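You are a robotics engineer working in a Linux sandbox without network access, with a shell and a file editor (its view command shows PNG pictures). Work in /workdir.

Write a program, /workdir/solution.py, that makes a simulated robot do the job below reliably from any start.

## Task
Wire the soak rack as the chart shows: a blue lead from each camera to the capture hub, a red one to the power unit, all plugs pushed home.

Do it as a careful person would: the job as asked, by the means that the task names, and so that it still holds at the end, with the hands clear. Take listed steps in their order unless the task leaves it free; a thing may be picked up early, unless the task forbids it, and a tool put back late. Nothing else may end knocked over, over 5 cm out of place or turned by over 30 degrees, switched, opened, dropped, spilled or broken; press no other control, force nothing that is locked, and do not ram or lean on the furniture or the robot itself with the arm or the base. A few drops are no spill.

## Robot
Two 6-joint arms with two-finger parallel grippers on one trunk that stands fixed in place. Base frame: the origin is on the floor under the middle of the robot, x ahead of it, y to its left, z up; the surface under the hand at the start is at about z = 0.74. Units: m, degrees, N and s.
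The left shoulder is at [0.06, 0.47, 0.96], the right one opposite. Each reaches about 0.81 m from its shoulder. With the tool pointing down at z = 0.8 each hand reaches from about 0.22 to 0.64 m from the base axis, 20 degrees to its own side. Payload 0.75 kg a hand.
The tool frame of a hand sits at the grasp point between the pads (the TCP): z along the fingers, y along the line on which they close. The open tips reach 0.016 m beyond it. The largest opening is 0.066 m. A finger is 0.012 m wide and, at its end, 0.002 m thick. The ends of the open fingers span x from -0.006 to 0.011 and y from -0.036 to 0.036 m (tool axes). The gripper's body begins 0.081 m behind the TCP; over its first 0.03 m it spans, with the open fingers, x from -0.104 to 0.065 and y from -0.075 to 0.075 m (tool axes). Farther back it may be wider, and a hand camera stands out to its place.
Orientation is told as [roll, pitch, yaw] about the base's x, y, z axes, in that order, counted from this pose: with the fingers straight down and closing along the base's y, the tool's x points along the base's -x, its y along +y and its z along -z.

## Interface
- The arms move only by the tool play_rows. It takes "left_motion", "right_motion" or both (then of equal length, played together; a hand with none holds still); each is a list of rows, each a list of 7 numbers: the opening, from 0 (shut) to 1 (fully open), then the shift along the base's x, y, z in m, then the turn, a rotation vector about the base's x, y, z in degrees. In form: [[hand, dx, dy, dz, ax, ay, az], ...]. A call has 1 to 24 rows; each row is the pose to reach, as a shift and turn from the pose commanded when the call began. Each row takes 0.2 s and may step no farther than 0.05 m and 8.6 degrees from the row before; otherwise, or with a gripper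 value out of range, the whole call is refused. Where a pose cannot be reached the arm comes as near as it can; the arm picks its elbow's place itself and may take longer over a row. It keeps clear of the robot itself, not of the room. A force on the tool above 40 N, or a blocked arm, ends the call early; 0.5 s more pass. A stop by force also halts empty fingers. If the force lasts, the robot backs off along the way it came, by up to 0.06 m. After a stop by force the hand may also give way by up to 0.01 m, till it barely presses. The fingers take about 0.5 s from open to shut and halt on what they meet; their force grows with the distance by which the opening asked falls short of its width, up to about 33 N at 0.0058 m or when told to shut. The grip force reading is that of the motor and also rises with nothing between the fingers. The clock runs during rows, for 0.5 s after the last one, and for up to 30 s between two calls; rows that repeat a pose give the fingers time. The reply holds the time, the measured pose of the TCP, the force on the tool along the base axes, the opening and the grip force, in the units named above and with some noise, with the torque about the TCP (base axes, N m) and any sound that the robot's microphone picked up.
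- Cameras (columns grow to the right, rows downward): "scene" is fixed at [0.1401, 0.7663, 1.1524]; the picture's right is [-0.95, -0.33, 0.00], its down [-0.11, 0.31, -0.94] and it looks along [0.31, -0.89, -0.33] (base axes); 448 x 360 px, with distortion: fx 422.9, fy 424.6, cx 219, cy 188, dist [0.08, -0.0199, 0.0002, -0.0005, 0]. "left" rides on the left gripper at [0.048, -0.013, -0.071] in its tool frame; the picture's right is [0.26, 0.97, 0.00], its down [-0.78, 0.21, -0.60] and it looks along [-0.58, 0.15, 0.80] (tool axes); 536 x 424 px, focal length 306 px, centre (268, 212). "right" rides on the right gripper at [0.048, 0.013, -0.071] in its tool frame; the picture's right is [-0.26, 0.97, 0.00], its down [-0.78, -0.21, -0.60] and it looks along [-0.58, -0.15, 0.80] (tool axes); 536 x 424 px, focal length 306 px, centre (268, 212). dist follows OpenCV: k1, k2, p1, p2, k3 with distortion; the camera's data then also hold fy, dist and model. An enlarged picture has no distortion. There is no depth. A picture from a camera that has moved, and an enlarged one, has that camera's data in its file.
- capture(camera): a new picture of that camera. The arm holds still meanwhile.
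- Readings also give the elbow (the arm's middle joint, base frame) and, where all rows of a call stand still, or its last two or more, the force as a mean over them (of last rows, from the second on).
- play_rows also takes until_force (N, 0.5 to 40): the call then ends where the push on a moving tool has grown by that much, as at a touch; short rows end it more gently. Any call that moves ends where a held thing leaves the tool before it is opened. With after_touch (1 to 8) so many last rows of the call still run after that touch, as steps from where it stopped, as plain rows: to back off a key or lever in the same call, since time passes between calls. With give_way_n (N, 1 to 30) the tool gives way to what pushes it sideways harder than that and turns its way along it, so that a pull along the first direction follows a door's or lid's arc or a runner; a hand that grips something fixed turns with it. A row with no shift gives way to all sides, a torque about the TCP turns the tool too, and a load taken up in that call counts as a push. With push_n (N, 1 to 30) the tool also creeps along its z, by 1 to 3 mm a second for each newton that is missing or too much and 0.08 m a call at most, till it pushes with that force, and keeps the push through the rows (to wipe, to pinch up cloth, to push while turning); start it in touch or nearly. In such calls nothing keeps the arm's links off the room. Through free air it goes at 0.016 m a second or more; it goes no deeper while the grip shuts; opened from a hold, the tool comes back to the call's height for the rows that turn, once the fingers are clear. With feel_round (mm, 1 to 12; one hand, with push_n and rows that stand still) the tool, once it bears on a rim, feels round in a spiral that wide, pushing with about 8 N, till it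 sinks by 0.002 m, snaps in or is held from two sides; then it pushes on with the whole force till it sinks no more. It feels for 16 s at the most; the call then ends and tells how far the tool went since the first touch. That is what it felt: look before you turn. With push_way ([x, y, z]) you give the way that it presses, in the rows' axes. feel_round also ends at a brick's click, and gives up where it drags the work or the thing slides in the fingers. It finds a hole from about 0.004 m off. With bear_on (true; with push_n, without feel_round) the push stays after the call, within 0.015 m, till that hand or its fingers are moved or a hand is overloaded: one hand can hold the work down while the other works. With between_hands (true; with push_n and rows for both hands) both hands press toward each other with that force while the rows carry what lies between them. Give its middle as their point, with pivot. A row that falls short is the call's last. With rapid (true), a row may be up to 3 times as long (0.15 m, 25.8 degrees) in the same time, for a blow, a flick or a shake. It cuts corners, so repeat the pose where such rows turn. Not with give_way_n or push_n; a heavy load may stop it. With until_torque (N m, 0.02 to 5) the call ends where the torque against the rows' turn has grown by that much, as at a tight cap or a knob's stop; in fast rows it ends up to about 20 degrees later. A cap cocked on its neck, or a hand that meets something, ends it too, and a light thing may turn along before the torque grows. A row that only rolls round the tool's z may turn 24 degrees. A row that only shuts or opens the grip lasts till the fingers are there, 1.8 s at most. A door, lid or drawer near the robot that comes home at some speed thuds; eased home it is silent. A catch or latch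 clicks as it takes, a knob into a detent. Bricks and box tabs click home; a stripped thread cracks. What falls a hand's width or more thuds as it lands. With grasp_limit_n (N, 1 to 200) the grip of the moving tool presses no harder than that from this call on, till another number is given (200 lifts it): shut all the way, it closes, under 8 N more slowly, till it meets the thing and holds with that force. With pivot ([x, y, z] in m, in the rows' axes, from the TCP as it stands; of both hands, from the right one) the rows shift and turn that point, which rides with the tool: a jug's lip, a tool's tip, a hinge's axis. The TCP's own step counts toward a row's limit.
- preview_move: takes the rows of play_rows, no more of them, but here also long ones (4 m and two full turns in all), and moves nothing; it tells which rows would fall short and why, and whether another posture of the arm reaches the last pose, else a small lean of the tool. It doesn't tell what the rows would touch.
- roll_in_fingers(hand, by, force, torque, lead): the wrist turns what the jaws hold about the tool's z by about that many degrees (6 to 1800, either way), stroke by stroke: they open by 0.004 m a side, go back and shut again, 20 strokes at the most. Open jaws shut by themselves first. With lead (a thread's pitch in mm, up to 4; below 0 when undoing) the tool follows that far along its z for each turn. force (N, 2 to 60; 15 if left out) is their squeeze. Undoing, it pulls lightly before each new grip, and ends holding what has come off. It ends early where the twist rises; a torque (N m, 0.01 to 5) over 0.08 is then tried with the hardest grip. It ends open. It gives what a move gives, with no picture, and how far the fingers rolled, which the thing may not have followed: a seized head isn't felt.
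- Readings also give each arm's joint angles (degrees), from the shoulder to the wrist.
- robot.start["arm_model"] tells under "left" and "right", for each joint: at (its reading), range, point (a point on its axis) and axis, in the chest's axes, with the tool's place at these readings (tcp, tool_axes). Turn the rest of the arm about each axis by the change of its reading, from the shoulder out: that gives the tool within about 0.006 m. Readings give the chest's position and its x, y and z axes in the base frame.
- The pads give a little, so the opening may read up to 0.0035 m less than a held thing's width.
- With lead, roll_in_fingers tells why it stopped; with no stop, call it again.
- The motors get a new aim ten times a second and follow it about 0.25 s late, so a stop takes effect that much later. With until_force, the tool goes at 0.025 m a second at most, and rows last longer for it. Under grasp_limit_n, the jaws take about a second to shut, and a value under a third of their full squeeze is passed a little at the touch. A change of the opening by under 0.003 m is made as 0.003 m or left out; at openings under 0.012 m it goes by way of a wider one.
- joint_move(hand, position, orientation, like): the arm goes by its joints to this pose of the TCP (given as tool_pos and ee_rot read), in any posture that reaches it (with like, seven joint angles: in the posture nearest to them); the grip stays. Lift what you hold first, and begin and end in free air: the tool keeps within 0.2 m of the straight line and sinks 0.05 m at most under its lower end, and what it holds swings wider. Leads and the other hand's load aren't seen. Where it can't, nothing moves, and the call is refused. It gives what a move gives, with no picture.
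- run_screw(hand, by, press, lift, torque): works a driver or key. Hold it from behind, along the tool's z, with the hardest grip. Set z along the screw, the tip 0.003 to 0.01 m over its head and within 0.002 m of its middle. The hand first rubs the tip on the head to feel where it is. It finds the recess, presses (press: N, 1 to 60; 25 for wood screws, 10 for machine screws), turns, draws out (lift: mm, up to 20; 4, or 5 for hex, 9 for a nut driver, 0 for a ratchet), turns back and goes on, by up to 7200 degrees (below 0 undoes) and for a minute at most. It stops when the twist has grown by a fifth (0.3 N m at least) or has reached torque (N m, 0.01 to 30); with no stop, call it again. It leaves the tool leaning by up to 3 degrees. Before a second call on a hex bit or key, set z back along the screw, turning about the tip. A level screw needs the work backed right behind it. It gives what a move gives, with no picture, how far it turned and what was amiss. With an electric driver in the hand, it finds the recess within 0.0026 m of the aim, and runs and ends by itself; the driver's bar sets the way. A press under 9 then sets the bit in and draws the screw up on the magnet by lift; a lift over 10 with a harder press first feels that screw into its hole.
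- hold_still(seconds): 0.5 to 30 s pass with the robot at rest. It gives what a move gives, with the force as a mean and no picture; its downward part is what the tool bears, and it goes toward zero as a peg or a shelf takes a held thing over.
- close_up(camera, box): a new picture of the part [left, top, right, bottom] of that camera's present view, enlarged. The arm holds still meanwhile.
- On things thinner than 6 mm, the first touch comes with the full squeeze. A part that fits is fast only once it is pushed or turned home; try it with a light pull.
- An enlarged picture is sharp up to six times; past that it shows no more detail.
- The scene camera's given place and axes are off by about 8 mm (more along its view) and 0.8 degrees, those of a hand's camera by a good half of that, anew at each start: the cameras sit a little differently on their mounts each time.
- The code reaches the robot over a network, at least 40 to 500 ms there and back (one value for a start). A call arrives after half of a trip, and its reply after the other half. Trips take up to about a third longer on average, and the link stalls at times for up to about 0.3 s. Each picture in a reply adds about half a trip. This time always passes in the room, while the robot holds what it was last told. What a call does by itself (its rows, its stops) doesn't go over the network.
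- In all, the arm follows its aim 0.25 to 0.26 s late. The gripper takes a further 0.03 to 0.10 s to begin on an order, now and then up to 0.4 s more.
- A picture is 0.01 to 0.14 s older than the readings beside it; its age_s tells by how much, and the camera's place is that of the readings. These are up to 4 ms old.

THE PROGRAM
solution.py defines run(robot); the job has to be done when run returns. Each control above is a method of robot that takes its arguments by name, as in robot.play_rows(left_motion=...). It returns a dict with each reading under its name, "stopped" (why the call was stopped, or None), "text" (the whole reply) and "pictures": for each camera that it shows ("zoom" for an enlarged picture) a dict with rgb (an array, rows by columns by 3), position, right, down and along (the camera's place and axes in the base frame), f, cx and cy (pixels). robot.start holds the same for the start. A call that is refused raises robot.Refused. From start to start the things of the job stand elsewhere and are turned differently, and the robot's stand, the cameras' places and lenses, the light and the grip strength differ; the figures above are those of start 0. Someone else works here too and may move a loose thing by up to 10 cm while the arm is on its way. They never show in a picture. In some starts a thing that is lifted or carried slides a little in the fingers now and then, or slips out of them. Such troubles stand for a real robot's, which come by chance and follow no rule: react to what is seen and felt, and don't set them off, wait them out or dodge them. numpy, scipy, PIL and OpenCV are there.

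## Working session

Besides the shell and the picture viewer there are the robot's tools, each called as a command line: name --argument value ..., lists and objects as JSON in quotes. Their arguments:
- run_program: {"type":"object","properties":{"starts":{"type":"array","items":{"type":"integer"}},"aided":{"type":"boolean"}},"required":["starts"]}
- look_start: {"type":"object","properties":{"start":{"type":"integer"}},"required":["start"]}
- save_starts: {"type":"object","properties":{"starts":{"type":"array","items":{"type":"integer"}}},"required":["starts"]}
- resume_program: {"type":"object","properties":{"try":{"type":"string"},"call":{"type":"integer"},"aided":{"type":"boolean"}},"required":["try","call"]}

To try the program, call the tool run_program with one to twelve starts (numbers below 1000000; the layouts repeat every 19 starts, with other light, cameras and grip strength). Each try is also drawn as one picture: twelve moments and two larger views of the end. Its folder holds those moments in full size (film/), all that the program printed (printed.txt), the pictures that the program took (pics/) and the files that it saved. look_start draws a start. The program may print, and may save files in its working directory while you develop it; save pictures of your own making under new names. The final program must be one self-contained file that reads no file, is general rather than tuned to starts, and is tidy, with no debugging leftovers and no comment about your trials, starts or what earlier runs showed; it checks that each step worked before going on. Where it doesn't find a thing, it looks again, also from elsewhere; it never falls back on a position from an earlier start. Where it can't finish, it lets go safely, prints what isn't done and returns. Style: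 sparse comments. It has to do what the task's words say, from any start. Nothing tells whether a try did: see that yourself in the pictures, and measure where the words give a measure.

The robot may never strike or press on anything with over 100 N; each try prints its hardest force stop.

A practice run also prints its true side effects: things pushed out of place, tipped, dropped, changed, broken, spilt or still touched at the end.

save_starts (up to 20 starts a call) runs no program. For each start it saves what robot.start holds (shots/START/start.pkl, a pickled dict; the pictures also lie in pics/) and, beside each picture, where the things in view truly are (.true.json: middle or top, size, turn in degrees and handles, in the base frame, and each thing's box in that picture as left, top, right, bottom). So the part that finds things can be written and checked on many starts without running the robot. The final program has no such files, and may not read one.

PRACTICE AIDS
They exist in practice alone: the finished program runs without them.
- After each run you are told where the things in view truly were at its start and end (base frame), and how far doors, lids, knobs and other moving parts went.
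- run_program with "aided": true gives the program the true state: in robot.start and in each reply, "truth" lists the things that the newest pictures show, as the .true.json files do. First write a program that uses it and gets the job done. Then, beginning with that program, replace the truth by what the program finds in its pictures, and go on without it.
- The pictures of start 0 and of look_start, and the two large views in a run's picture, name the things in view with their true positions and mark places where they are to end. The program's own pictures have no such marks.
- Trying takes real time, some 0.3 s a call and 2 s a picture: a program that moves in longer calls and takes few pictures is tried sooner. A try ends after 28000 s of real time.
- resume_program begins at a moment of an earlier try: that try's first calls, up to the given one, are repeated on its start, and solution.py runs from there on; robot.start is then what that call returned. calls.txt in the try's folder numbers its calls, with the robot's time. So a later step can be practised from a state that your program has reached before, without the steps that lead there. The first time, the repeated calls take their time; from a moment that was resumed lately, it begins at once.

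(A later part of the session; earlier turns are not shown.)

```bash
cd /workdir; cat src/p6_plan.py
```

```text
# Planning

GRIP_AT, NECK_AT = -0.0145, -0.037
PITCHES = (-22, -18, -26, -15, -30, -34, -38, -42)
ON_EDGE = 45
SPAN = 0.33
ROW_X = -0.184  # where plugs wait, behind the bows of the finished cables
LANES = np.arange(-0.40, 0.401, 0.01)
LANE_STEP = 9


class Plug:
    def __init__(self, colour, T):
        self.colour, self.T = colour, T
        self.mate = self.socket = None
        self.name = f"{colour} plug"
        self.seated = False
        self.fumbles = self.misses = self.presses = 0

    @property
    def in_socket(self):
        return self.T[2, 3] > 0.025 and self.T[0, 3] > -METAL

    @property
    def roll(self):
        return roll_of(self.T) if self.colour == "blue" else 0

    def hull(self):
        return apply(self.T, np.vstack(PARTS[self.colour][:2])[::7] * [1, 1.3, 1.4])


def shifted(T, x=0.0, y=0.0, z=0.0):
    return moved(T, np.array([x, y, z]))


def upright(T, roll=0):
    """A plug's pose with another roll."""
    return pose(euler(roll, *angles(T)[1:]), T[:3, 3])


def grasp_pose(T, pitch, along=GRIP_AT, turn=0, roll=0):
    """Takes a plug by its sides, with the fingertips level with its underside, or well below its neck."""
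    R = euler(roll, 0, heading(T)) @ tool([0, 0, 0], pitch, turn)[:3, :3]
    tip = apply(T, [along, 0, 0])
    tilt = abs(np.sin(np.radians(roll)))
    depth, floor = (0.0052, 0.0008 + 0.014 * tilt) if along > -BODY else (0.015, 0.005 * tilt)
    tip = tip + upright(T, roll)[:3, 2] * max(-depth, floor - tip[2])
    tip[2] += 0.0053 * abs(np.sin(np.radians(pitch)))
    return pose(R, tip - R @ FINGERTIP)


class Hold(NamedTuple):
    """A way to take a plug: which arm, how the hand stands to it, and by its body or its neck."""
    arm: Arm
    pitch: float
    turn: float = 0
    lean: float = 0
    by_neck: bool = False

    def roll(self, T):
        """How far the hand follows a rolled plug; the closing fingers do the rest."""
        roll = roll_of(T)
        return 0 if self.by_neck else np.clip(roll - np.clip(roll, -10, 10), -30, 30)

    def pose(self, T, along=None):
        along = along or (NECK_AT if self.by_neck else GRIP_AT)
        return grasp_pose(T, self.pitch, along, self.turn, self.lean + self.roll(T))

    def held(self, plug):
        """The plug's pose in the hand once the fingers have closed."""
        keeps_roll = self.by_neck and plug.colour == "blue"
        roll = roll_of(plug.T, self.lean) if keeps_roll else self.roll(plug.T)
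        return inverse(self.pose(plug.T)) @ upright(plug.T, roll)

    def ease(self, T):
        return self.arm.ease(self.pose(T), 0.006 if self.by_neck else 0.028)

    def lays(self, plug, T):
        """Whether the arm, holding a plug so, can lay it at T."""
        return resting_pose(self.arm, plug, self.held(plug), T, (), 4) is not None

    def fouls(self, T, plugs):
        """Whether the fingers would touch another plug that is in its socket."""
        openings = (0.006, 0.012) if self.by_neck else (0.012, 0.028)
        points = apply(self.pose(T), np.vstack([hand_points(opening) for opening in openings]))
        gaps = [(points - plug.T[:3, 3]).T for plug in plugs if plug.in_socket and plug.T is not T]
        return any(((x > -0.04) & (np.abs(y) < 0.01) & (z < 0.008)).any() for x, y, z in gaps)


def list_holds(arms, plug, plugs, by_neck, turn=0):
    """The ways to take a plug off the table, the plainest first."""
    if abs(wrap(heading(plug.T) + turn)) > 165 or abs(plug.roll) > ON_EDGE and not by_neck:
        return []
    leans = sorted((0, 15, -15, 28, -28, 38, -38) if by_neck else (0,),
                   key=lambda lean: np.hypot(lean, (plug.roll - lean + 90) % 180 - 90))
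    pitches = (0, 12) if by_neck and turn else sorted(
        (-20, -10, -30, 0, -40, 12, 24), key=lambda pitch: abs(pitch + 19 - angles(plug.T)[1] * (not turn)))
    holds = [Hold(arm, pitch, turn, lean, by_neck) for lean in leans for pitch in pitches for arm in arms]
    return [hold for hold in holds if hold.ease(plug.T) > 3 and not hold.fouls(plug.T, plugs)]


def best_seat(arm, plug, held):
    """Ease and tool pose with the plug home; a round plug may go in with the hand leaning."""
    seats = []
    for roll in (0, 12, 24) if plug.colour == "red" else (0,):
        seat = plug.socket @ pose(euler(-arm.sign * roll, 0, 0)) @ inverse(held)
        seats.append((min(arm.ease(seat), 14) - 0.05 * roll, seat))
    return max(seats, key=lambda seat: seat[0])


def plan_direct(arms, plug, T):
    """The hold that takes a plug from this pose to its socket, if any."""
    if abs(heading(T)) > 155 or abs(roll_of(T)) > ON_EDGE:
        return None
    best, plan = 4, None
    for arm, pitch in itertools.product(arms, PITCHES):
        hold = Hold(arm, pitch + angles(T)[1])
        penalty = 0.15 * abs(pitch - PITCHES[0])
        if 14 - penalty > best and hold.ease(T) > best + penalty:
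            held = inverse(hold.pose(T)) @ upright(T, hold.roll(T))
            ease = min(hold.ease(T), best_seat(arm, plug, held)[0])
            if ease - penalty > best:
                best, plan = ease - penalty, hold
    return plan


def free_places(arms, plug, clutter, yaws=(0, 25, -25), at_least=0.0):
    """Places to lay a plug, free and near ones first, from where it can go on even if it swings."""
    clear = cv2.distanceTransform((clutter < 0.5).astype(np.uint8), cv2.DIST_L2, 5) * 0.001
    here, places = middle(plug.T), []
    for x, y, yaw in itertools.product(np.arange(-0.125, -0.21, -0.015), np.arange(-0.36, 0.37, 0.015), yaws):
        T = lying(plug.colour, x, y, yaw)
        way = norm((middle(T) - here)[:2])
        if way < at_least or plug.mate.seated and norm(T[:3, 3] - plug.mate.T[:3, 3]) > SPAN:
            continue
        cells = (PLAN_CORNER - apply(T, [[-0.026, 0, 0], [-0.014, 0, 0], [0.004, 0, 0]])[:, :2]) * 1000
        crowding = max(0, 0.022 - clear[tuple(cells.astype(int).T)].min())
        places.append((20 * crowding + way + 0.001 * abs(yaw), x, y, yaw))
    twisted = np.clip(plug.roll, -40, 40)
    for swing, roll in ((35, twisted), (15, twisted), (0, 0)):
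        for _, x, y, yaw in sorted(places):
            sprung = np.clip(heading(plug.T), yaw - 1.5 * swing, yaw + 1.5 * swing)
            if all(plan_direct(arms, plug, upright(lying(plug.colour, x, y, landed), roll))
                   for landed in {sprung, yaw, yaw - swing, yaw + swing}):
                yield lying(plug.colour, x, y, yaw)


def grounded(plug, held, hand):
    """The tool's pose at the height where the held plug or a fingertip is just above the table."""
    return shifted(hand, z=max(0.001 - lowest(plug.colour, hand @ held), 0.005 - apply(hand, FINGERTIP)[2]))


def resting_pose(arm, plug, held, T, tilts=range(-50, 71, 10), margin=2):
    """The tool's pose that lays a held plug at T, as flat as the arm can; None if it cannot."""
    for tilt, roll in sorted(itertools.product((*tilts, angles(plug.T)[1]), (0, 10, -10, 20, -20)), key=norm):
        goal = grounded(plug, held, varied(T, roll=roll, pitch=tilt) @ inverse(held))
        if arm.ease(goal) > margin:
            return goal
    return None


def plan_relay(arms, plug, plugs, clutter, neck_first):
    """The hold and the free place that bring a plug into better reach."""
    for by_neck, turn in itertools.product((neck_first, not neck_first), (0, 180)):
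        holds = list_holds(arms, plug, plugs, by_neck, turn)
        yaws = np.sign(heading(plug.T)) * np.array([30, 70]) if turn else (0, 25, -25)
        for T in free_places(arms, plug, clutter, yaws, 0.03) if holds else ():
            for hold in holds:
                if hold.lays(plug, T):
                    return hold, T
    raise Failed("it lies out of reach")


def pair_up(plugs):
    """Untouched leads lie folded, with their two plugs side by side."""
    def cost(a, b):
        x, y, _ = apply(inverse(a.T), b.T[:3, 3])
        turn = wrap(heading(a.T) - heading(b.T))
        return np.log1p((x / 0.006) ** 2 + ((abs(y) - 0.048) / 0.004) ** 2 + (turn / 8) ** 2)

    def pairings(rest):
        if not rest:
            yield []
        for other in rest[1:]:
            for more in pairings([plug for plug in rest[1:] if plug is not other]):
                yield [(rest[0], other), *more]

    leads = min(pairings(plugs), key=lambda leads: sum(cost(a, b) + cost(b, a) for a, b in leads))
    for a, b in leads:
        a.mate, b.mate = b, a
    return leads


def assign(leads, colour, ports):
    """Gives each lead the camera whose sockets lie nearest, left plug to left socket."""
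    box = {"blue": "hub", "red": "power unit"}[colour]
    wires = [sorted([(bay_y(camera, colour), f"camera {camera}"),
                     (port_y(colour, ports[camera]), f"{box} port {ports[camera]}")]) for camera in CAMERAS]
    leads = [sorted(lead, key=lambda plug: plug.T[1, 3]) for lead in leads]
    costs = [[abs(lane_of(lead) - wire[0][0]) ** 3 + abs(lane_of(lead) - wire[1][0]) ** 3 for wire in wires]
             for lead in leads]
    for i, j in zip(*linear_sum_assignment(costs)):
        for plug, (y, name) in zip(leads[i], wires[j]):
            plug.socket, plug.name = pose(None, [0, y, SOCKET_Z]), f"{colour} plug for {name}"


def work_order(leads, middle_y):
    """The plugs lead by lead: inner leads first, but last those whose slack will loop far back."""
    def rank(lead):
        span = abs(lead[0].socket[1, 3] - lead[1].socket[1, 3])
        return span < 0.2, abs(lane_of(lead) - middle_y)

    def upset(first):
        """A lead's first plug should neither cross over the second nor drag it."""
        y, goal, mate = first.T[1, 3], first.socket[1, 3], first.mate.T[1, 3]
        beyond = np.sign(y - mate) * (goal - mate)
        return 25 * max(0, 0.02 - beyond) + 10 * max(0, beyond - 0.25) + abs(goal - y)

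    return [plug for lead in sorted(leads, key=rank) for plug in sorted(lead, key=upset)]


def lane_of(lead, along=0):
    return np.mean([apply(plug.T, [along, 0, 0])[1] for plug in lead])


def out_of_the_way(plug):
    """Whether a plug lies where no finished cable will come."""
    return plug.T[0, 3] < ROW_X + 0.03 or abs(plug.T[1, 3]) > 0.325


def squeeze(poses, others):
    """How far plugs at the other poses, with their cables, reach into these plugs' finger room."""
    def axis(T, end):
        return T[:2, 3] + np.arange(0, end, -0.01)[:, None] * T[:2, 0]

    return sum(max(0, 0.024 - norm(axis(T, -BODY)[:, None] - axis(other, -0.2), axis=2).min())
               for T in poses for other in others) / 0.024


def lane_poses(lead, y):
    side = np.sign(lead[0].T[1, 3] - lead[1].T[1, 3])
    return [lying(plug.colour, ROW_X, y + aside * side, 0) for plug, aside in zip(lead, (0.023, -0.023))]


def share_lanes(costs):
    """The lane for each lead, a lane's width apart, at the least cost in all."""
    @functools.cache
    def fill(rest, first):
        if not rest or first >= len(LANES):
            return 1e6 * len(rest), ()
        options = [fill(rest, first + 1)]
        for k in rest:
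            cost, lanes = fill(rest - {k}, first + LANE_STEP)
            options.append((cost + costs[k][first], ((k, first), *lanes)))
        return min(options)

    return fill(frozenset(range(len(costs))), 0)[1]


def plan_tidying(leads, done):
    """The next lead to draw back into a lane of its own, as its plugs and their new poses."""
    poses = [[plug.T for plug in lead] for lead in leads]
    blocks = np.array([[squeeze(b, a) * (a is not b) for b in poses] for a in poses])
    costs, stays = [], []
    for k, lead in enumerate(leads):
        hemmed = [T for j in np.flatnonzero(blocks[k] > 0.25) for T in poses[j]]
        move = 1 + ((LANES - lane_of(lead, -0.05)) / 0.05) ** 2
        move += [10 * squeeze(hemmed, lane_poses(lead, y)) for y in LANES]
        here = np.clip(lane_of(lead, min(0, ROW_X - poses[k][0][0, 3])), LANES[0], LANES[-1])
        stay = ((LANES - here) / 0.015) ** 2
        settled = all(map(out_of_the_way, lead)) and not hemmed
        stays.append((stay < move) & (stay < 2) & settled | (done.count(lead) > 2 - settled))
        costs.append(np.where(stays[k], stay, move))
    moves = []
    for k, lane in share_lanes(costs):
        if not stays[k][lane]:
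            goals = lane_poses(leads[k], LANES[lane])
            others = [T for other in poses if other is not poses[k] for T in other]
            trouble = 2 * blocks[:, k].sum() + squeeze(goals, others) + squeeze(others, goals)
            moves.append((round(trouble, 1), 2 * done.count(leads[k]) - LANES[lane], k, goals))
    if not moves:
        return None, []
    _, _, k, goals = min(moves)
    way = np.mean([T[1, 3] for T in goals]) - lane_of(leads[k], ROW_X - poses[k][0][0, 3])
    return leads[k], sorted(zip(leads[k], goals), key=lambda move: -way * move[1][1, 3])


def plan_shift(arms, plug, T, neck_first=False):
    """The hold that takes a plug from where it lies to another pose on the table, if any."""
    for by_neck in (neck_first, not neck_first):
        for margin, hold in itertools.product((8, 3), list_holds(arms, plug, [], by_neck)):
            if min(hold.ease(plug.T), hold.ease(T)) > margin and hold.lays(plug, T):
                return hold
    return None


def coloured(view):
    return np.maximum(tint(view.smooth, "blue"), tint(view.smooth, "red")) > 0.09


def clutter_map(views, plug):
    """Plan of the table that marks all but the bare mat and this plug; later views count most."""
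    clutter = np.zeros(PLAN_SIZE[::-1], np.float32)
    for view in views:
        free = unhidden(view, view.fingers)
        marked = plan_view(view, free * coloured(view) * unhidden(view, [plug.hull()]))
        clutter = np.where(plan_view(view, free) > 0.9, marked, clutter)
    return clutter


def choose_grip(view, plug, by_neck):
    """Where along a plug and how wide the fingers come down clear of other leads, and how clear."""
    own = [apply(plug.T, part * [1.03, 1.1, 1.15] + [0.0005, 0, 0])
           for part in PARTS[plug.colour][:3 if by_neck else 2]]
    foreign = coloured(view) * unhidden(view, own + view.fingers)
    R = euler(0, 0, heading(plug.T))
    origin = plug.T[:3, 3] + R @ [-0.06, -0.04, -0.001]
    flat = view.flatten(foreign, origin, R[:, 1] / 2000, R[:, 0] / 2000, (161, 161))
    clear = cv2.distanceTransform((flat < 0.5).astype(np.uint8), cv2.DIST_L2, 5) / 2000
    x, y = np.mgrid[:161, :161] / 2000 - np.array([0.06, 0.04])[:, None, None]
    if by_neck:
        best, half, places, gaps = NECK_AT, 0.003, NECK_AT - np.arange(9) / 1000, (0.005, 0.0035, 0.0025)
    else:
        best, half = GRIP_AT, SIZES[plug.colour][0] / 2
        places, gaps = -0.012 - np.arange(13) / 1000, (0.007, 0.005, 0.0035)
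    options = []
    for along, gap in itertools.product(places, gaps):
        swept = (np.abs(x - along) < 0.0055) & (np.abs(y) > half + 0.001) & (np.abs(y) < half + gap + 0.0025)
        room = clear[swept].min() - 0.01 * (clear[swept] == 0).mean()
        options.append((min(room, 0.005) - 0.15 * abs(along - best) + 0.3 * gap,
                        along, 2 * (half + gap), room))
    return max(options)[1:]


def in_sight(view, plug):
    return sample(unhidden(view, view.fingers), view.project(plug.hull())[None]).mean() > 0.4


def needs_neck(view, plug):
    """Whether a plug is so hemmed in that it had better be drawn out by its neck."""
    body, neck = (choose_grip(view, plug, by_neck)[2] for by_neck in (False, True))
    log('  room', round(body * 1e3, 1), round(neck * 1e3, 1), plug.fumbles)  #D
    return (body < min(-0.001, neck)) != plug.fumbles % 2
```

```bash
cd /workdir; cat src/p4_plugs.py; cat src/p1_geometry.py
```

```text
# Plugs. A plug's frame sits where the metal leaves the body, with x along the metal.

SIZES = {"blue": (0.016, 0.010, 0.0018), "red": (0.012, 0.012, 0.001)}  # width, height, edge
BODY = 0.028
NECK = 0.010
METAL = 0.010


def plug_parts(colour, width, height, edge):
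    """Points on the convex parts of a plug: body, strain relief, start of the cable, metal."""
    a = np.radians(np.arange(0, 360, 10))
    quarter = np.radians(np.arange(0, 91, 15))

    def ring(x, radius):
        return np.c_[np.full(len(a), x), radius * np.cos(a), radius * np.sin(a)]

    rims = [(x, edge * np.cos(b)) for b in quarter
            for x in (edge * (np.sin(b) - 1), edge * (1 - np.sin(b)) - BODY)]
    if colour == "red":
        body = np.vstack([ring(x, width / 2 - edge + r) for x, r in rims])
        metal = np.vstack([ring(0, 0.0028), ring(METAL, 0.0028)])
    else:
        out = np.sign(ring(0, 1) + 1e-9) * [0, width / 2 - edge, height / 2 - edge]
        body = np.vstack([ring(x, r) + out for x, r in rims])
        metal = np.array(list(itertools.product((0, METAL), (-0.006, 0.006), (-0.0023, 0.0023))))
    end = -BODY - NECK
    return (body, np.vstack([ring(-BODY, 0.0039), ring(end, 0.0025)]),
            np.vstack([ring(end, 0.0026), ring(end - 0.02, 0.004)]), metal)


PARTS = {colour: plug_parts(colour, *size) for colour, size in SIZES.items()}


def outline(view, colour, T, against_metal=True):
    """Points along a plug's outline in a view, with their outward directions in the picture."""
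    hulls = []
    from_behind = apply(inverse(T), view.T[:3, 3])[0] < 0
    for part in PARTS[colour][:3 if against_metal and from_behind else 4]:
        points = apply(T, part)
        px = view.project(points).astype(np.float32)
        order = cv2.convexHull(px, returnPoints=False).ravel()
        hulls.append((points[order], px[order]))
    spacing = view.f * 0.0008 / max(0.03, view.local(T[:3, 3])[2])
    found = []
    for k, (points, px) in enumerate(hulls[:2]):
        sides = np.roll(px, -1, 0) - px
        ends = np.r_[0, np.cumsum(norm(sides, axis=1))]
        at = np.arange(0, ends[-1], max(spacing, 1.5))
        i = np.searchsorted(ends, at, "right") - 1
        share = ((at - ends[i]) / np.diff(ends)[i])[:, None]
        keep = np.ones(len(at), bool)
        for _, other in hulls[:k] + hulls[k + 1:]:
            keep &= [cv2.pointPolygonTest(other, p.tolist(), True) < -spacing * 0.7
                     for p in px[i] + share * sides[i]]
        normals = sides[i] @ [[0, -1], [1, 0]] / np.diff(ends)[i, None]
        found.append(np.c_[points[i] + share * (np.roll(points, -1, 0) - points)[i], normals][keep])
    found = np.vstack(found)
    return found[:, :3], found[:, 3:]


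def find_edges(view, colour, px, normals, reach, any_ground):
    """Distance from each point to the nearest edge of something of the plug's colour."""
    steps = np.arange(-reach - 3, reach + 3.1, 0.5)
    rgb = sample(view.smooth, px[:, None] + steps[:, None] * normals[:, None])
    tints, steps = tint(rgb, colour), steps[6:-6]
    inside, outside = tints[:, :-12], tints[:, 12:]
    strength = tints[:, 4:-8] - tints[:, 8:-4]
    if any_ground:
        light = np.log(rgb.sum(2) + 20)
        strength = np.maximum(strength, 0) + 0.25 * np.abs(light[:, 4:-8] - light[:, 8:-4])
        usable = (inside > 0.07) & (outside < inside) & (strength > 0.035)
    else:
        usable = (inside > 0.12) & (outside < 0.08) & (strength > 0.08)
    rows = np.arange(len(px))
    best = np.argmax(usable * strength / (1 + (steps / reach) ** 2), axis=1)
    change = rgb[:, 4:-8] - rgb[:, 8:-4]
    slope = np.einsum("nsc,nc->ns", change, change[rows, best])
    slope *= np.abs(steps - steps[best, None]) <= 2.5
    slope = np.clip(slope - 0.5 * slope.max(1, keepdims=True), 0, None)
    return slope @ steps / (slope.sum(1) + 1e-9), usable[rows, best]


def fit_plug(view, colour, T, doubt, search, free, any_ground=False):
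    """Fits a plug's pose to its outline. Doubt is the expected error along and about its axes.

    Returns the pose and the share of the outline in plain view that was found.
    """
    centre = pose(None, [-BODY / 2, 0, 0])
    T = expected = T @ centre
    axes = np.kron(np.eye(2), T[:3, :3])
    prior = axes @ np.diag(np.asarray(doubt, float) ** -2) @ axes.T
    for reach in np.geomspace(search, 0.0007, 9):
        scale = view.f / max(0.03, view.local(T[:3, 3])[2])
        points, normals = outline(view, colour, T @ inverse(centre), any_ground)
        px = view.project(points)
        seen = ((px > 3) & (px < view.size - 4)).all(1)
        seen &= sample(free, (px + 2 * normals)[None])[0] > 0.5
        if seen.sum() < 0.25 * len(seen):
            return expected @ inverse(centre), 0.0
        points, normals, px = points[seen], normals[seen], px[seen]
        error, usable = find_edges(view, colour, px, normals, max(2, round(reach * scale)), any_ground)
        soft = max(0.7, reach * scale / 6)
        weight = usable / (1 + (error / soft) ** 2) / (4 * soft ** 2)
        slope = np.einsum("ni,nia->na", normals, view.slopes(points))
        J = np.c_[slope, np.cross(points - T[:3, 3], slope)]
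        T = moved(T, np.linalg.solve((J.T * weight) @ J + prior,
                                     (J.T * weight) @ error + prior @ twist(expected, T)))
    hits = usable & (np.abs(error) < max(1.0, 0.0002 * scale))
    return T @ inverse(centre), hits.sum() / max(len(hits), 0.6 * len(seen))


def best_fit(view, colour, guesses, doubt, fingers, oddness=lambda T: 0):
    """The best fit in a close view from these first guesses; an odd pose has to fit better."""
    free, fits = unhidden(view, fingers), []
    for T in guesses:
        fits.append(fit_plug(view, colour, T, doubt, 0.003, free, True))
        if fits[-1][1] - oddness(fits[-1][0]) > 0.9:
            break
    return max(fits, key=lambda fit: fit[1] - oddness(fit[0]))


def refit(view, colour, T):
    """The fit of a loose plug near this pose; it may lean on a cable or be rolled by its own."""
    def oddness(fit):
        return (colour == "blue") * abs(roll_of(fit)) / 500 + 8 * max(0, middle(fit)[2] - middle(T)[2] - 0.003)

    guesses = [varied(T, x=x) for x in (0, -0.004, 0.004)] + [varied(T, z=0.004)]
    if colour == "blue":
        guesses += [varied(T, z=0.002, roll=roll) for roll in (20, -20, 45, -45, 90)]
    return best_fit(view, colour, guesses, [0.004, 0.003, 0.002, 0.2, 0.1, 0.1], view.fingers, oddness)


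def seek_leaning(view, colour, others):
    """The fit of a plug in any attitude, as when a cable holds it up, on a view's thickest spot."""
    rack = np.array(list(itertools.product(*BOXES[0].T)))
    free = unhidden(view, [*view.fingers, rack, *(plug.hull() for plug in others)])
    mask = (tint(view.smooth, colour) > 0.09) * free
    thick = cv2.distanceTransform(np.pad(mask, 1).astype(np.uint8), cv2.DIST_L2, 5)[1:-1, 1:-1]
    _, parts = cv2.connectedComponents((thick > 0.8 * thick.max()).astype(np.uint8))
    spot = np.argwhere(parts == parts.flat[np.argmax(thick)]).mean(0)[::-1]
    eye, ray = view.T[:3, 3], view.T[:3, :3] @ [*(spot - view.centre) / view.f, 1]
    rolls, guesses = (0, 45, -45, 90) if colour == "blue" else (0,), []
    for pitch, roll, yaw in itertools.product((0, 25, -25, 45, 65), rolls, range(0, 360, 20)):
        centre = eye + ray * (0.008 + 0.0003 * abs(pitch) - eye[2]) / ray[2]
        guesses.append(pose(euler(roll, pitch, yaw), centre) @ pose(None, [BODY / 2, 0, 0]))
    if thick.max() < 0.0038 * view.f / view.local(centre)[2]:
        return guesses[0], 0.0
    return best_fit(view, colour, guesses, [0.005] * 3 + [0.2] * 3, view.fingers,
                    lambda T: 20 * max(0, abs(lowest(colour, T) - 0.003) - 0.005))


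def lowest(colour, T):
    return apply(T, np.vstack([*PARTS[colour][:2], PARTS[colour][3]]))[:, 2].min()


def turned_round(T):
    return T @ pose(euler(0, 0, 180), [-BODY, 0, 0])


def varied(T, x=0, z=0, roll=0, pitch=0):
    """A plug's pose shifted and turned about its middle."""
    centre = pose(None, [-BODY / 2, 0, 0])
    return T @ centre @ pose(euler(roll, pitch, 0), [x, 0, z]) @ inverse(centre)


def lying(colour, x, y, yaw):
    """Pose of a plug that lies on the table with the middle of its body at x, y."""
    return pose(euler(0, 0, yaw), [x, y, SIZES[colour][1] / 2]) @ pose(None, [BODY / 2, 0, 0])


def roll_of(T, near=0):
    """A plug is the same either way up; of its two rolls, the one nearest to this."""
    return near + (angles(T)[0] - near + 90) % 180 - 90


def middle(T):
    return apply(T, [-BODY / 2, 0, 0])


def plug_stencils(colour):
    x, y = np.mgrid[32:-33:-1, 32:-33:-1] * 0.001
    half = SIZES[colour][0] / 2
    stencils = []
    for a in np.radians(np.arange(0, 360, 10)):
        along, aside = x * np.cos(a) + y * np.sin(a), np.abs(y * np.cos(a) - x * np.sin(a))
        body = (np.abs(along) < BODY / 2) & (aside < half)
        neck = (along < -BODY / 2) & (along > -0.028) & (aside < 0.0025)
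        nose = (along > 0.018) & (along < 0.026) & (aside < 0.004)
        flanks = (np.abs(along) < 0.021) & (np.abs(aside - half - 0.005) < 0.002)
        stencils.append(sum(weight * part / part.sum() for weight, part in
                            ((0.7, body), (0.3, neck), (-0.2, nose), (-0.6, flanks))))
    return np.array(stencils, np.float32)


PLUG_STENCILS = {colour: plug_stencils(colour) for colour in SIZES}
PLAN_CORNER, PLAN_SIZE = np.array([0.15, 0.58]), (1160, 550)


def plan_view(view, image, height=0.005):
    """The image as a plan of the table, at a millimetre a pixel with the rack at the top."""
    return view.flatten(image, [*PLAN_CORNER, height], [0, -0.001, 0], [-0.001, 0, 0], PLAN_SIZE)


def unhidden(view, hulls):
    """Mask of the pixels that these convex things leave free."""
    free = np.ones(view.size[::-1], np.float32)
    for hull in hulls:
        if view.local(hull)[:, 2].max() > 0.02:
            cv2.fillConvexPoly(free, cv2.convexHull(view.project(hull).astype(np.int32)), 0)
    return free


def behind_boxes(view):
    """Outline in the plan of the part of the table that the boxes cover or hide."""
    eye = view.T[:3, 3]
    corners = np.array(list(itertools.product((-0.003, 0.15), (-0.323, 0.323), (0.005, BOX_TOP + 0.002))))
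    cast = eye + (corners - eye) * (eye[2] - 0.005) / np.maximum(eye[2] - corners[:, 2:], 0.02)
    return cv2.convexHull(((PLAN_CORNER - cast[:, :2]) * 1000)[:, ::-1].astype(np.int32))


def find_plugs(view, colour, hulls=()):
    """Loose plugs in a view, each with the share of its outline that was found."""
    free = unhidden(view, [*view.fingers, *hulls])
    plan = plan_view(view, np.clip(tint(view.smooth, colour) / 0.16, 0, 1) * free)
    cv2.fillConvexPoly(plan, behind_boxes(view), 0)
    plan[:33] = plan[-33:] = plan[:, :33] = plan[:, -33:] = 0
    depth = cv2.distanceTransform((plan > 0.5).astype(np.uint8), cv2.DIST_L2, 5)
    rows, columns = np.nonzero((depth[::2, ::2] > 4.4) & (depth[::2, ::2] < 16))
    if not len(rows):
        return []
    windows = np.lib.stride_tricks.sliding_window_view(plan, (65, 65))
    stencils = PLUG_STENCILS[colour].reshape(36, -1)
    scores = windows[2 * rows - 32, 2 * columns - 32].reshape(len(rows), -1) @ stencils.T
    places = PLAN_CORNER - 0.002 * np.c_[rows, columns]
    found = []
    for _ in range(14):
        k, turn = np.unravel_index(np.argmax(scores), scores.shape)
        if scores[k, turn] < 0.5:
            break
        guesses = [lying(colour, *places[k], 10 * turn + flip) for flip in (0, 180)
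                   if scores[k, (turn + flip // 10) % 36] > scores[k, turn] - 0.2]
        fits = [fit_plug(view, colour, T, [0.006, 0.004, 0.001, 0.05, 0.05, 0.2], 0.005, free) for T in guesses]
        if colour == "blue" and max(share for _, share in fits) < 0.8:  # it may stand on its edge
            for guess, roll in itertools.product(guesses, (90, 45, -45)):
                T, share = fit_plug(view, colour, varied(guess, z=0.003, roll=roll),
                                    [0.006, 0.004, 0.001, 0.2, 0.05, 0.2], 0.005, free)
                if share > 0.85 and middle(T)[0] < -BODY / 2:
                    fits.append((lying(colour, *middle(T)[:2], heading(T)), share - 0.2))
        found.append(max(fits, key=lambda fit: fit[1]))
        scores[norm(places - places[k], axis=1) < 0.011] = 0
    return distinct(found)


def distinct(found):
    """The best of the finds at each place."""
    kept = []
    for T, share in sorted(found, key=lambda find: -find[1]):
        gaps = [np.abs(apply(inverse(other), middle(T)) + [BODY / 2, 0, 0]) for other, _ in kept]
        if share > 0.5 and not any(x < 0.024 and y < 0.008 for x, y, _ in gaps):
            kept.append((T, share))
    return kept


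# The chart

def read_chart(view):
    """The columns of the chart that a view shows whole, each as a score and its entries."""
    down = -0.001 * euler(0, 30, 0)[:, 2]
    flat = view.flatten(view.rgb, [0.19, 0.35, 0.15] - 170 * down, [0, -0.001, 0], down, (700, 280))
    ink = 255 - flat.min(2).astype(np.float32)
    paper = cv2.dilate(cv2.blur(flat, (3, 3)), np.ones((25, 25))).astype(np.float32)
    balanced = 200 * (flat + np.float32(20)) / (paper + 20)
    columns = {}
    for column, names in (("camera", CAMERAS), ("blue", "1234"), ("red", "1234")):
        best = 0.8
        for scale in (0.92, 0.98, 1.04, 1.1):
            scores = {}
            for name in names:
                stencil = cv2.resize(STENCILS[name][3:-3], None, fx=scale, fy=scale)
                h, w = stencil.shape
                padded = np.pad(ink, ((h // 2, h), (w // 2, w)), "edge")
                score = cv2.matchTemplate(padded, cv2.GaussianBlur(stencil, (0, 0), 1),
                                          cv2.TM_CCOEFF_NORMED)[:280, :700]
                if column != "camera":
                    score *= cv2.blur(tint(balanced, column), (21, 29)) > 0.02
                scores[name] = cv2.dilate(score, np.ones((9, 11)))
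            pitch = round(44 * scale)
            for order in itertools.permutations(names):
                score = np.min([scores[name][k * pitch:280 - (3 - k) * pitch]
                                for k, name in enumerate(order)], 0).max()
                if score > best:
                    best, columns[column] = score, (score, order)
    return columns


"""Wires the soak rack as its chart shows.

All planning is done in the bench frame: origin on the table under the middle of the rack's
face, x into the rack, y to the left, z up. Each arm calibrates itself to that frame on the
labels printed on the boxes, and keeps doing so with every picture that it takes.
"""
import base64
import contextlib
import functools
import itertools
import zlib
from typing import NamedTuple

import cv2
import numpy as np
from scipy.optimize import linear_sum_assignment


# Geometry

def rot(vector):
    return cv2.Rodrigues(np.asarray(vector, float))[0]


def rotvec(matrix):
    return cv2.Rodrigues(np.ascontiguousarray(matrix[:3, :3]))[0].ravel()


def pose(turn=None, place=(0, 0, 0)):
    out = np.eye(4)
    if turn is not None:
        out[:3, :3] = turn
    out[:3, 3] = place
    return out


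def euler(roll, pitch, yaw):
    r, p, y = np.radians([roll, pitch, yaw])
    return rot([0, 0, y]) @ rot([0, p, 0]) @ rot([r, 0, 0])


def angles(R):
    """Roll, pitch and yaw."""
    return np.degrees(np.arctan2([R[2, 1], -R[2, 0], R[1, 0]], [R[2, 2], np.hypot(*R[:2, 0]), R[0, 0]]))


def inverse(T):
    return pose(T[:3, :3].T, -T[:3, :3].T @ T[:3, 3])


def apply(T, points):
    return np.asarray(points, float) @ T[:3, :3].T + T[:3, 3]


def twist(goal, now):
    """Shift and turn that take one pose to another."""
    return np.r_[goal[:3, 3] - now[:3, 3], rotvec(goal[:3, :3] @ now[:3, :3].T)]


def moved(T, step):
    turn = rot(step[3:]) @ T[:3, :3] if len(step) > 3 else T[:3, :3]
    return pose(turn, T[:3, 3] + step[:3])


def heading(T):
    return angles(T)[2]


def wrap(degrees):
    return (degrees + 180) % 360 - 180


norm = np.linalg.norm
DOWN = np.diag([-1.0, 1, -1])


def tint(rgb, colour):
    """Positive on things of that colour, near zero on grey ones, negative on the mat."""
    own, green = rgb[..., 2 if colour == "blue" else 0], rgb[..., 1]
    return (own - green) / (own + green + 6)


class View:
    """A picture with the pose of its camera."""

    def __init__(self, picture, T):
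        self.rgb = picture["rgb"]
        self.f = picture["f"]
        self.centre = np.array([picture["cx"], picture["cy"]]) - 0.5
        self.size = np.array(self.rgb.shape[1::-1])
        self.smooth = cv2.GaussianBlur(self.rgb.astype(np.float32), (0, 0), 0.7)
        self.T = T

    def local(self, points):
        return (np.asarray(points, float) - self.T[:3, 3]) @ self.T[:3, :3]

    def project(self, points):
        c = self.local(points)
        return c[..., :2] / np.maximum(c[..., 2:], 1e-3) * self.f + self.centre

    def slopes(self, points):
        """Change of the points' pixels as the points move."""
        c = self.local(points)
        d = np.zeros((len(c), 2, 3))
        d[:, 0, 0] = d[:, 1, 1] = 1
        d[:, :, 2] = -c[:, :2] / c[:, 2:]
        return (self.f / c[:, 2])[:, None, None] * d @ self.T[:3, :3].T

    def flatten(self, image, origin, across, down, size):
        """The image as it lies on a plane, whose pixel steps are across and down."""
        K = np.array([[self.f, 0, self.centre[0]], [0, self.f, self.centre[1]], [0, 0, 1]])
        H = K @ self.T[:3, :3].T @ np.c_[across, down, np.asarray(origin) - self.T[:3, 3]]
        return cv2.warpPerspective(image, H, size, flags=cv2.INTER_LINEAR | cv2.WARP_INVERSE_MAP)


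def camera_pose(picture):
    axes = np.c_[picture["right"], picture["down"], picture["along"]]
    return pose(rot(rotvec(axes)), picture["position"])


def sample(image, pixels):
    pixels = np.asarray(pixels, np.float32)
    return cv2.remap(image, pixels[..., 0], pixels[..., 1], cv2.INTER_LINEAR,
                     borderMode=cv2.BORDER_REPLICATE)
```

```bash
cd /workdir; cat src/p5_arm.py; cat dev/lib.py; cat dev/xbehind.py; cat dev/dbg.py
```

```text
# Moving an arm

FULL_OPENING = 0.066
TRUNK_FRONT = 0.18
STIFFNESS = 1.3 * np.array([43, 265, 227, 78, 37, 10.4])
UNITS = np.array([1, 1, 1] + [180 / np.pi] * 3)
FINGERTIP = np.array([0.003, 0, 0.016])
FINGER = np.array([[x, y, z] for z, xs, ys in ((0.0168, (-0.0035, 0.0095), (0.0, 0.0035)),
                                               (-0.055, (-0.017, 0.021), (0.006, 0.033)))
                   for x in xs for y in ys])
PALM = np.array([[x, y, -0.081] for x in np.linspace(-0.104, 0.065, 7) for y in (-0.075, 0, 0.075)])
HEELS = np.array([[0.065, 0, -0.081], [0, 0.075, -0.081], [0, -0.075, -0.081]])


class Failed(Exception):
    """A step did not work."""


def tool(place, pitch=0, yaw=0, roll=0):
    """A tool pose; a pitch below zero leans the fingers forward."""
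    return pose(euler(roll, 0, yaw) @ euler(0, pitch, 0) @ DOWN, place)


def between(start, goal, shares):
    """Tool poses on the way to a goal; the hand turns by way of straight ahead, as the wrist must."""
    swing = np.radians([0, 0, heading(goal[:3, :3] @ DOWN) - heading(start[:3, :3] @ DOWN)])
    tilt = rotvec((rot(swing) @ start[:3, :3]).T @ goal[:3, :3])
    return [pose(rot(share * swing) @ start[:3, :3] @ rot(share * tilt),
                 start[:3, 3] + share * (goal - start)[:3, 3]) for share in shares]


@functools.cache
def hand_points(opening):
    """Points on the outside of the gripper, in the tool frame."""
    finger = np.vstack(np.linspace(FINGER[:4], FINGER[4:], 13)) + [0, opening / 2, 0]
    return np.vstack([PALM, finger * [1.2, 1, 1], finger * [1.2, -1, 1]])


class Arm:
    """Drives the soft joints to poses in the bench frame, allowing for sag and friction."""

    def __init__(self, robot, side):
        self.robot, self.side = robot, side
        self.sign = 1 if side == "left" else -1
        self.model = Model(robot.start, side)
        self.grip = 1.0
        self.keep_out = TRUNK_FRONT
        self.snapped = self.popped = False
        self.note(robot.start)
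        self.rest, self.bias = self.q.copy(), np.zeros(6)
        self.guess_aim()

    def guess_aim(self):
        """At the start and after a stop, the pose that the robot is told to hold is not known."""
        self.way, self.trim = np.zeros((2, 6))
        self.aim = self.q + self.lag(self.q, self.way) + self.bias
        self.adrift = True

    def anchor(self, aim):
        """Makes an aim the robot's commanded pose, which rows can only shift."""
        T = self.model.read(aim)[0]
        with contextlib.suppress(self.robot.Refused):
            self.note(self.robot.joint_move(hand=self.side, position=T[:3, 3].tolist(),
                                            orientation=angles(T[:3, :3] @ DOWN).tolist(),
                                            like=np.insert(np.degrees(aim), 2, 0).tolist()))
            self.aim, self.adrift = aim, False
            if self.reply["stopped"]:
                self.guess_aim()
            log('      anchor', self.side, np.degrees(self.q - self.aim), self.reply['stopped'])  #D

    def note(self, reply):
        self.reply = reply
        q = np.radians(self.reading("joint angles"))[JOINTS]
        self.q, _ = self.model.solve(read_pose(reply, self.side), q, self.model.read)
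        heard = "".join(line for line in reply["text"].splitlines() if line.startswith("heard"))
        self.snapped |= "snap" in heard or "click" in heard
        self.popped |= "pop" in heard

    def reading(self, name):
        return self.reply[f"{self.side}_{name}"]

    @property
    def T(self):
        return self.model.true(self.q)[0]

    def lag(self, q, way):
        """How far the joints trail their aims when they move that way."""
        shoulder, elbow, wrist = self.model.loads(*self.model.chain(q))
        friction = np.array([0.07, 0.1 * shoulder, 0.42, 0.18, 0.2, 0.22])
        return np.radians(way * friction + [0, -0.25 * shoulder, -0.4 * elbow, 0, 1.5 * wrist, 0])

    def ease(self, goal, opening=0.028):
        """Degrees by which a pose stays clear of joint limits, full stretch and a straight wrist."""
        if self.model.stretch(goal) > 0.605 or apply(goal, HEELS)[:, 2].min() < 0.024:
            return -90
        points = np.vstack([apply(goal, hand_points(opening)), self.model.wrist(goal)])
        if ((points[:, None] > BOXES[:, 0]) & (points[:, None] < BOXES[:, 1] + 0.004)).all(2).any():
            return -90
        camera_back = apply(goal, self.model.lens()[:3, 3]) - [0.03, 0, 0]
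        if apply(inverse(self.model.base()), [*points, camera_back])[:, 0].min() < self.keep_out:
            return -90
        q, error = self.model.solve(goal, self.rest, self.model.true)
        d = np.degrees(q)
        room = np.degrees(np.abs(self.model.limits - q[:, None])).min()
        return -90 if error > 1e-4 else min(room, (d[2] - 20) / 2, d[4] * np.cos(q[3]))

    def play(self, aims):
        """Sends aims for the joints as rows, with more put in wherever a row would be too long."""
        rows = [self.aim]
        for aim in aims:
            step = twist(self.model.read(aim)[0], self.model.read(rows[-1])[0])
            count = int(max(norm(step[:3]) / 0.045, norm(step[3:]) / 0.125)) + 1
            rows.extend(np.linspace(rows[-1], aim, count + 1)[1:])
        for k in range(1, len(rows), 24):
            first = self.model.read(self.aim)[0]
            motion = [[self.grip, *(twist(self.model.read(row)[0], first) * UNITS).tolist()]
                      for row in rows[k:k + 24]]
            self.note(self.robot.play_rows(**{f"{self.side}_motion": motion}))
            self.aim = rows[k:k + 24][-1]
            if 'heard' in self.reply['text']: log('      ', [l for l in self.reply['text'].splitlines() if l.startswith('heard')])  #D
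            if self.reply["stopped"] or "out of reach" in self.reply["text"]:
                log('      STOP', (self.reply['stopped'] or self.reply['text'][self.reply['text'].find('out of reach'):])[:170], fmt(self.T), self.reading('ft_force'))  #D
                self.guess_aim()
                if "robot's body" in self.reply["text"]:
                    self.keep_out = min(self.keep_out + 0.01, TRUNK_FRONT + 0.04)
                raise Failed(f"the {self.side} arm {self.reply['stopped'] or 'fell short'}")

    def route(self, goals, pace):
        """Joint angles for each row of a straight path through the goals, with a soft end."""
        path, times, last = [self.q], [0], self.T
        for goal in goals:
            whole = twist(goal, last)
            count = int(max(norm(whole[:3]) / 0.015, norm(whole[3:]) / 0.06)) + 1
            for T in between(last, goal, np.arange(1, count + 1) / count):
                q, error = self.model.solve(T, path[-1], self.model.true)
                if error > 0.015:
                    raise Failed(f"a pose is out of the {self.side} arm's reach")
                times.append(times[-1] + max(norm(whole[:3]) / count / pace, 1e-6,
                                             norm(whole[3:]) / count / 0.08,
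                                             np.abs(q - path[-1]).max() / 0.1))
                path.append(q)
            last = goal
        count = int(np.ceil(times[-1])) + (3 if times[-1] > 2 else 1)
        speeds = np.minimum(np.minimum(np.arange(1, count + 1) / 2, np.arange(count, 0, -1) / 4), 1)
        at = np.cumsum(speeds) / speeds.sum() * times[-1]
        return np.array([np.interp(at, times, joint) for joint in np.transpose(path)]).T

    def go(self, *goals, pace=0.03, steady=False):
        """Moves through the goals; steady keeps each joint leaning on its friction as it was."""
        path = self.route(goals, pace)
        far = np.abs(path[-1] - self.q).max() > 0.25
        aims, last = [], self.q
        for k, q in enumerate(path, 1):
            turning = (np.abs(q - last) > 8e-4) & (not steady)
            self.way = np.where(turning, np.sign(q - last), self.way)
            last = np.where(turning, q, last)
            aims.append(q + self.lag(q, self.way) + self.bias + self.trim * (1 - far * k / len(path)))
        self.play(aims + aims[-1:])
        if self.adrift:
            return self.anchor(self.aim)
        T, J = self.model.true(self.q)
        J = J * np.array([1, 1, 1, 0.2, 0.2, 0.2])[:, None]
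        error = twist(goals[-1], T) * [1, 1, 1, 0.2, 0.2, 0.2]
        miss = np.clip(np.linalg.solve(J.T @ J + 0.002 * np.eye(6), J.T @ error), -0.02, 0.02)
        if far:
            self.bias, self.trim = self.bias + 0.15 * miss, 0.3 * miss
        else:
            self.trim = np.clip(self.trim + 0.6 * miss, -0.03, 0.03)

    def settle(self, goal, within, tries=3):
        for _ in range(tries):
            error = twist(goal, self.T)
            if norm(error[:3]) < within and norm(error[3:]) < 20 * within:
                return
            self.go(goal, pace=0.005)

    def lean(self, direction):
        """Readies the joints' friction for a slow move that way."""
        speeds = np.linalg.lstsq(self.model.true(self.q)[1], [*direction, 0, 0, 0], rcond=None)[0]
        self.way = np.clip(speeds / 0.4, -1, 1)

    def press(self, goal, force, point):
        """Moves toward the goal with the aims set so far beyond it that they bear a force along x."""
        q, _ = self.model.solve(goal, self.q, self.model.true)
        T, J = self.model.true(q)
        push = np.array([force, 0, 0])
        load = J.T @ np.r_[push, np.cross(point - T[:3, 3], push)] / STIFFNESS
        aim = q + self.lag(q, self.way) + self.bias + self.trim + load
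        count = int(np.abs(aim - self.aim).max() / 0.015) + 2
        self.play([*np.linspace(self.aim, aim, count + 1)[1:], aim])

    def slacken(self):
        """Takes all load off the hand where it stands."""
        self.way = np.zeros(6)
        self.press(self.T, 0, self.T[:3, 3])

    def set_opening(self, width):
        self.grip = float(min(1, width / FULL_OPENING))
        self.play([self.aim] * 3)

    def look(self):
        picture = self.robot.capture(camera=self.side)["pictures"][self.side]
        self.view = self.model.view(picture, self.q)
        self.view.tool = self.view.T @ inverse(self.model.lens())
        finger = FINGER + [0, self.reading("opening") / 2, 0]
        self.view.fingers = [apply(self.view.tool, finger * [1, side, 1])
                             for side in (-self.sign, self.sign)]  # the nearer one first
        return self.view

    def zoom(self, point, factor=3):
        """An enlarged picture around a point; look() comes first."""
        half = self.view.size / 2 / factor
        centre = np.clip(self.view.project(point), half, self.view.size - half)
        box = [int(v) for v in (*(centre - half), *(centre + half))]
        view = View(self.robot.close_up(camera=self.side, box=box)["pictures"]["zoom"], self.view.T)
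        view.tool, view.fingers = self.view.tool, self.view.fingers
        return view


import sys,glob,pickle,time
sys.path.insert(0,'/workdir/dev')
from sheet import sheet
import numpy as np
np.set_printoptions(precision=2,suppress=True,linewidth=200)
for _f in sorted(glob.glob('/workdir/src/p*.py')): exec(compile(open(_f).read(),_f,'exec'))
def draw(v,colour,T,im=None,col=(255,255,0)):
    im=v.rgb.copy() if im is None else im
    p,n=outline(v,colour,T)
    for x,y in v.project(p):
        if 0<=x<im.shape[1]-1 and 0<=y<im.shape[0]-1: im[int(round(y)),int(round(x))]=col
    return im
def ypr(T):
    R=T[:3,:3]; return np.degrees([np.arctan2(R[2,1],R[2,2]),-np.arcsin(R[2,0]),np.arctan2(R[1,0],R[0,0])])
def fmt(T): return np.r_[T[:3,3]*1e3,ypr(T)]
exec(open('/workdir/dev/dbg.py').read())
def unpack(d):
    v=View(d,d['T']); v.hidden=v.fingers=d['hidden']; v.tool=d.get('tool'); v.labels=d['labels']; return v
def load(run): return [(t,unpack(d),kw) for t,d,kw in pickle.load(open(f'/workdir/runs/{run}/out.pkl','rb'))]
class Items:
    def __init__(s,run):
        s.files=sorted(glob.glob(f'/workdir/runs/{run}/items/*.pkl')); s.all=None
        if s.files: s.tags=[f.rsplit('_',1)[1][:-4] for f in s.files]
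        else: s.all=pickle.load(open(f'/workdir/runs/{run}/out.pkl','rb')); s.tags=[o[0].split()[0] for o in s.all]
    def __len__(s): return len(s.tags)
    def __getitem__(s,i):
        t,d,kw=s.all[i] if s.all else pickle.load(open(s.files[i],'rb'))
        if isinstance(d['rgb'],bytes): d=dict(d,rgb=cv2.imdecode(np.frombuffer(d['rgb'],np.uint8),1))
        return t,unpack(d),kw
    def where(s,*tag): return [i for i,t in enumerate(s.tags) if t in tag]
OLDF=np.array([[x, y, z] for z, xs, ys in ((0.0175, (-0.004, 0.011), (-0.001, 0.005)),(-0.062, (-0.028, 0.034), (-0.002, 0.045))) for x in xs for y in ys])
def old_tool(v):
    a,b=v.hidden; op=norm(a[0]-b[0])+0.002
    f=OLDF+[0,op/2,0]; P=np.vstack([f,f*[1,-1,1]]); Q=np.vstack([a,b])
    U,S,Vt=np.linalg.svd((Q-Q.mean(0)).T@(P-P.mean(0))); R=U@np.diag([1,1,np.linalg.det(U@Vt)])@Vt
    return pose(R,Q.mean(0)-R@P.mean(0)),op
TIGHT=np.array([[x, y, z] for z, xs, ys in ((0.0168, (-0.0035, 0.0095), (0.0, 0.0035)),(-0.055, (-0.017, 0.021), (0.006, 0.033))) for x in xs for y in ys])
def upgrade(v):
    T,op=old_tool(v); v.tool=T; s=np.sign((inverse(T)@v.T)[1,3])
    v.fingers=[apply(T,(TIGHT+[0,op/2,0])*[1,k,1]) for k in (s,-s)]; v.opening=op; v.side=s
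    return v

def run(robot):
    job=Job(robot)
    for arm in job.arms: job.park(arm)
    for arm in job.arms: job.calibrate(arm)
    leads=job.find_leads(); both=leads['blue']+leads['red']
    job.plugs=[p for l in both for p in l]
    def shots():
        for p in sorted(job.plugs,key=lambda p:-p.T[1,3]*job.busy.sign):
            point=apply(p.T,[-0.105,0,0])*[1,1,0]; arm=job.nearest(p.T)
            if job.overlook(arm,point,0.12):
                v=job.views[-1]; job.track([v])
                keep('behind',arm.zoom(apply(p.T,[-0.09,0,0]),2),me=job.plugs.index(p),plugs=[(q.colour,q.T) for q in job.plugs])
            else: log('unseen',fmt(p.T))
    shots()
    if TIDY:
        job.tidy(both); shots()
    dump()
TIDY=False


import pickle, time, traceback
np.set_printoptions(precision=2,suppress=True,linewidth=220)
def ypr(T):
    R=T[:3,:3]; return np.degrees([np.arctan2(R[2,1],R[2,2]),-np.arcsin(R[2,0]),np.arctan2(R[1,0],R[0,0])])
def fmt(T): return np.r_[T[:3,3]*1e3,ypr(T)].round(1)
def mm(e): return np.asarray(e)*[1e3,1e3,1e3,57.3,57.3,57.3]
def pack(v): return dict(rgb=cv2.imencode('.png',v.rgb)[1].tobytes(),f=v.f,cx=v.centre[0]+.5,cy=v.centre[1]+.5,T=v.T,hidden=v.fingers,tool=v.tool,labels=getattr(v,'labels',-1))
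OUT=[]
def keep(tag,v,**kw): OUT.append((tag,pack(v),kw)); return v
def dump(): pickle.dump(OUT,open('out.pkl','wb'))
LOGF=[]
def log(*a):
    if not LOGF: LOGF.append(open('log.txt','w'))
    print(*a,file=LOGF[0],flush=True)
```

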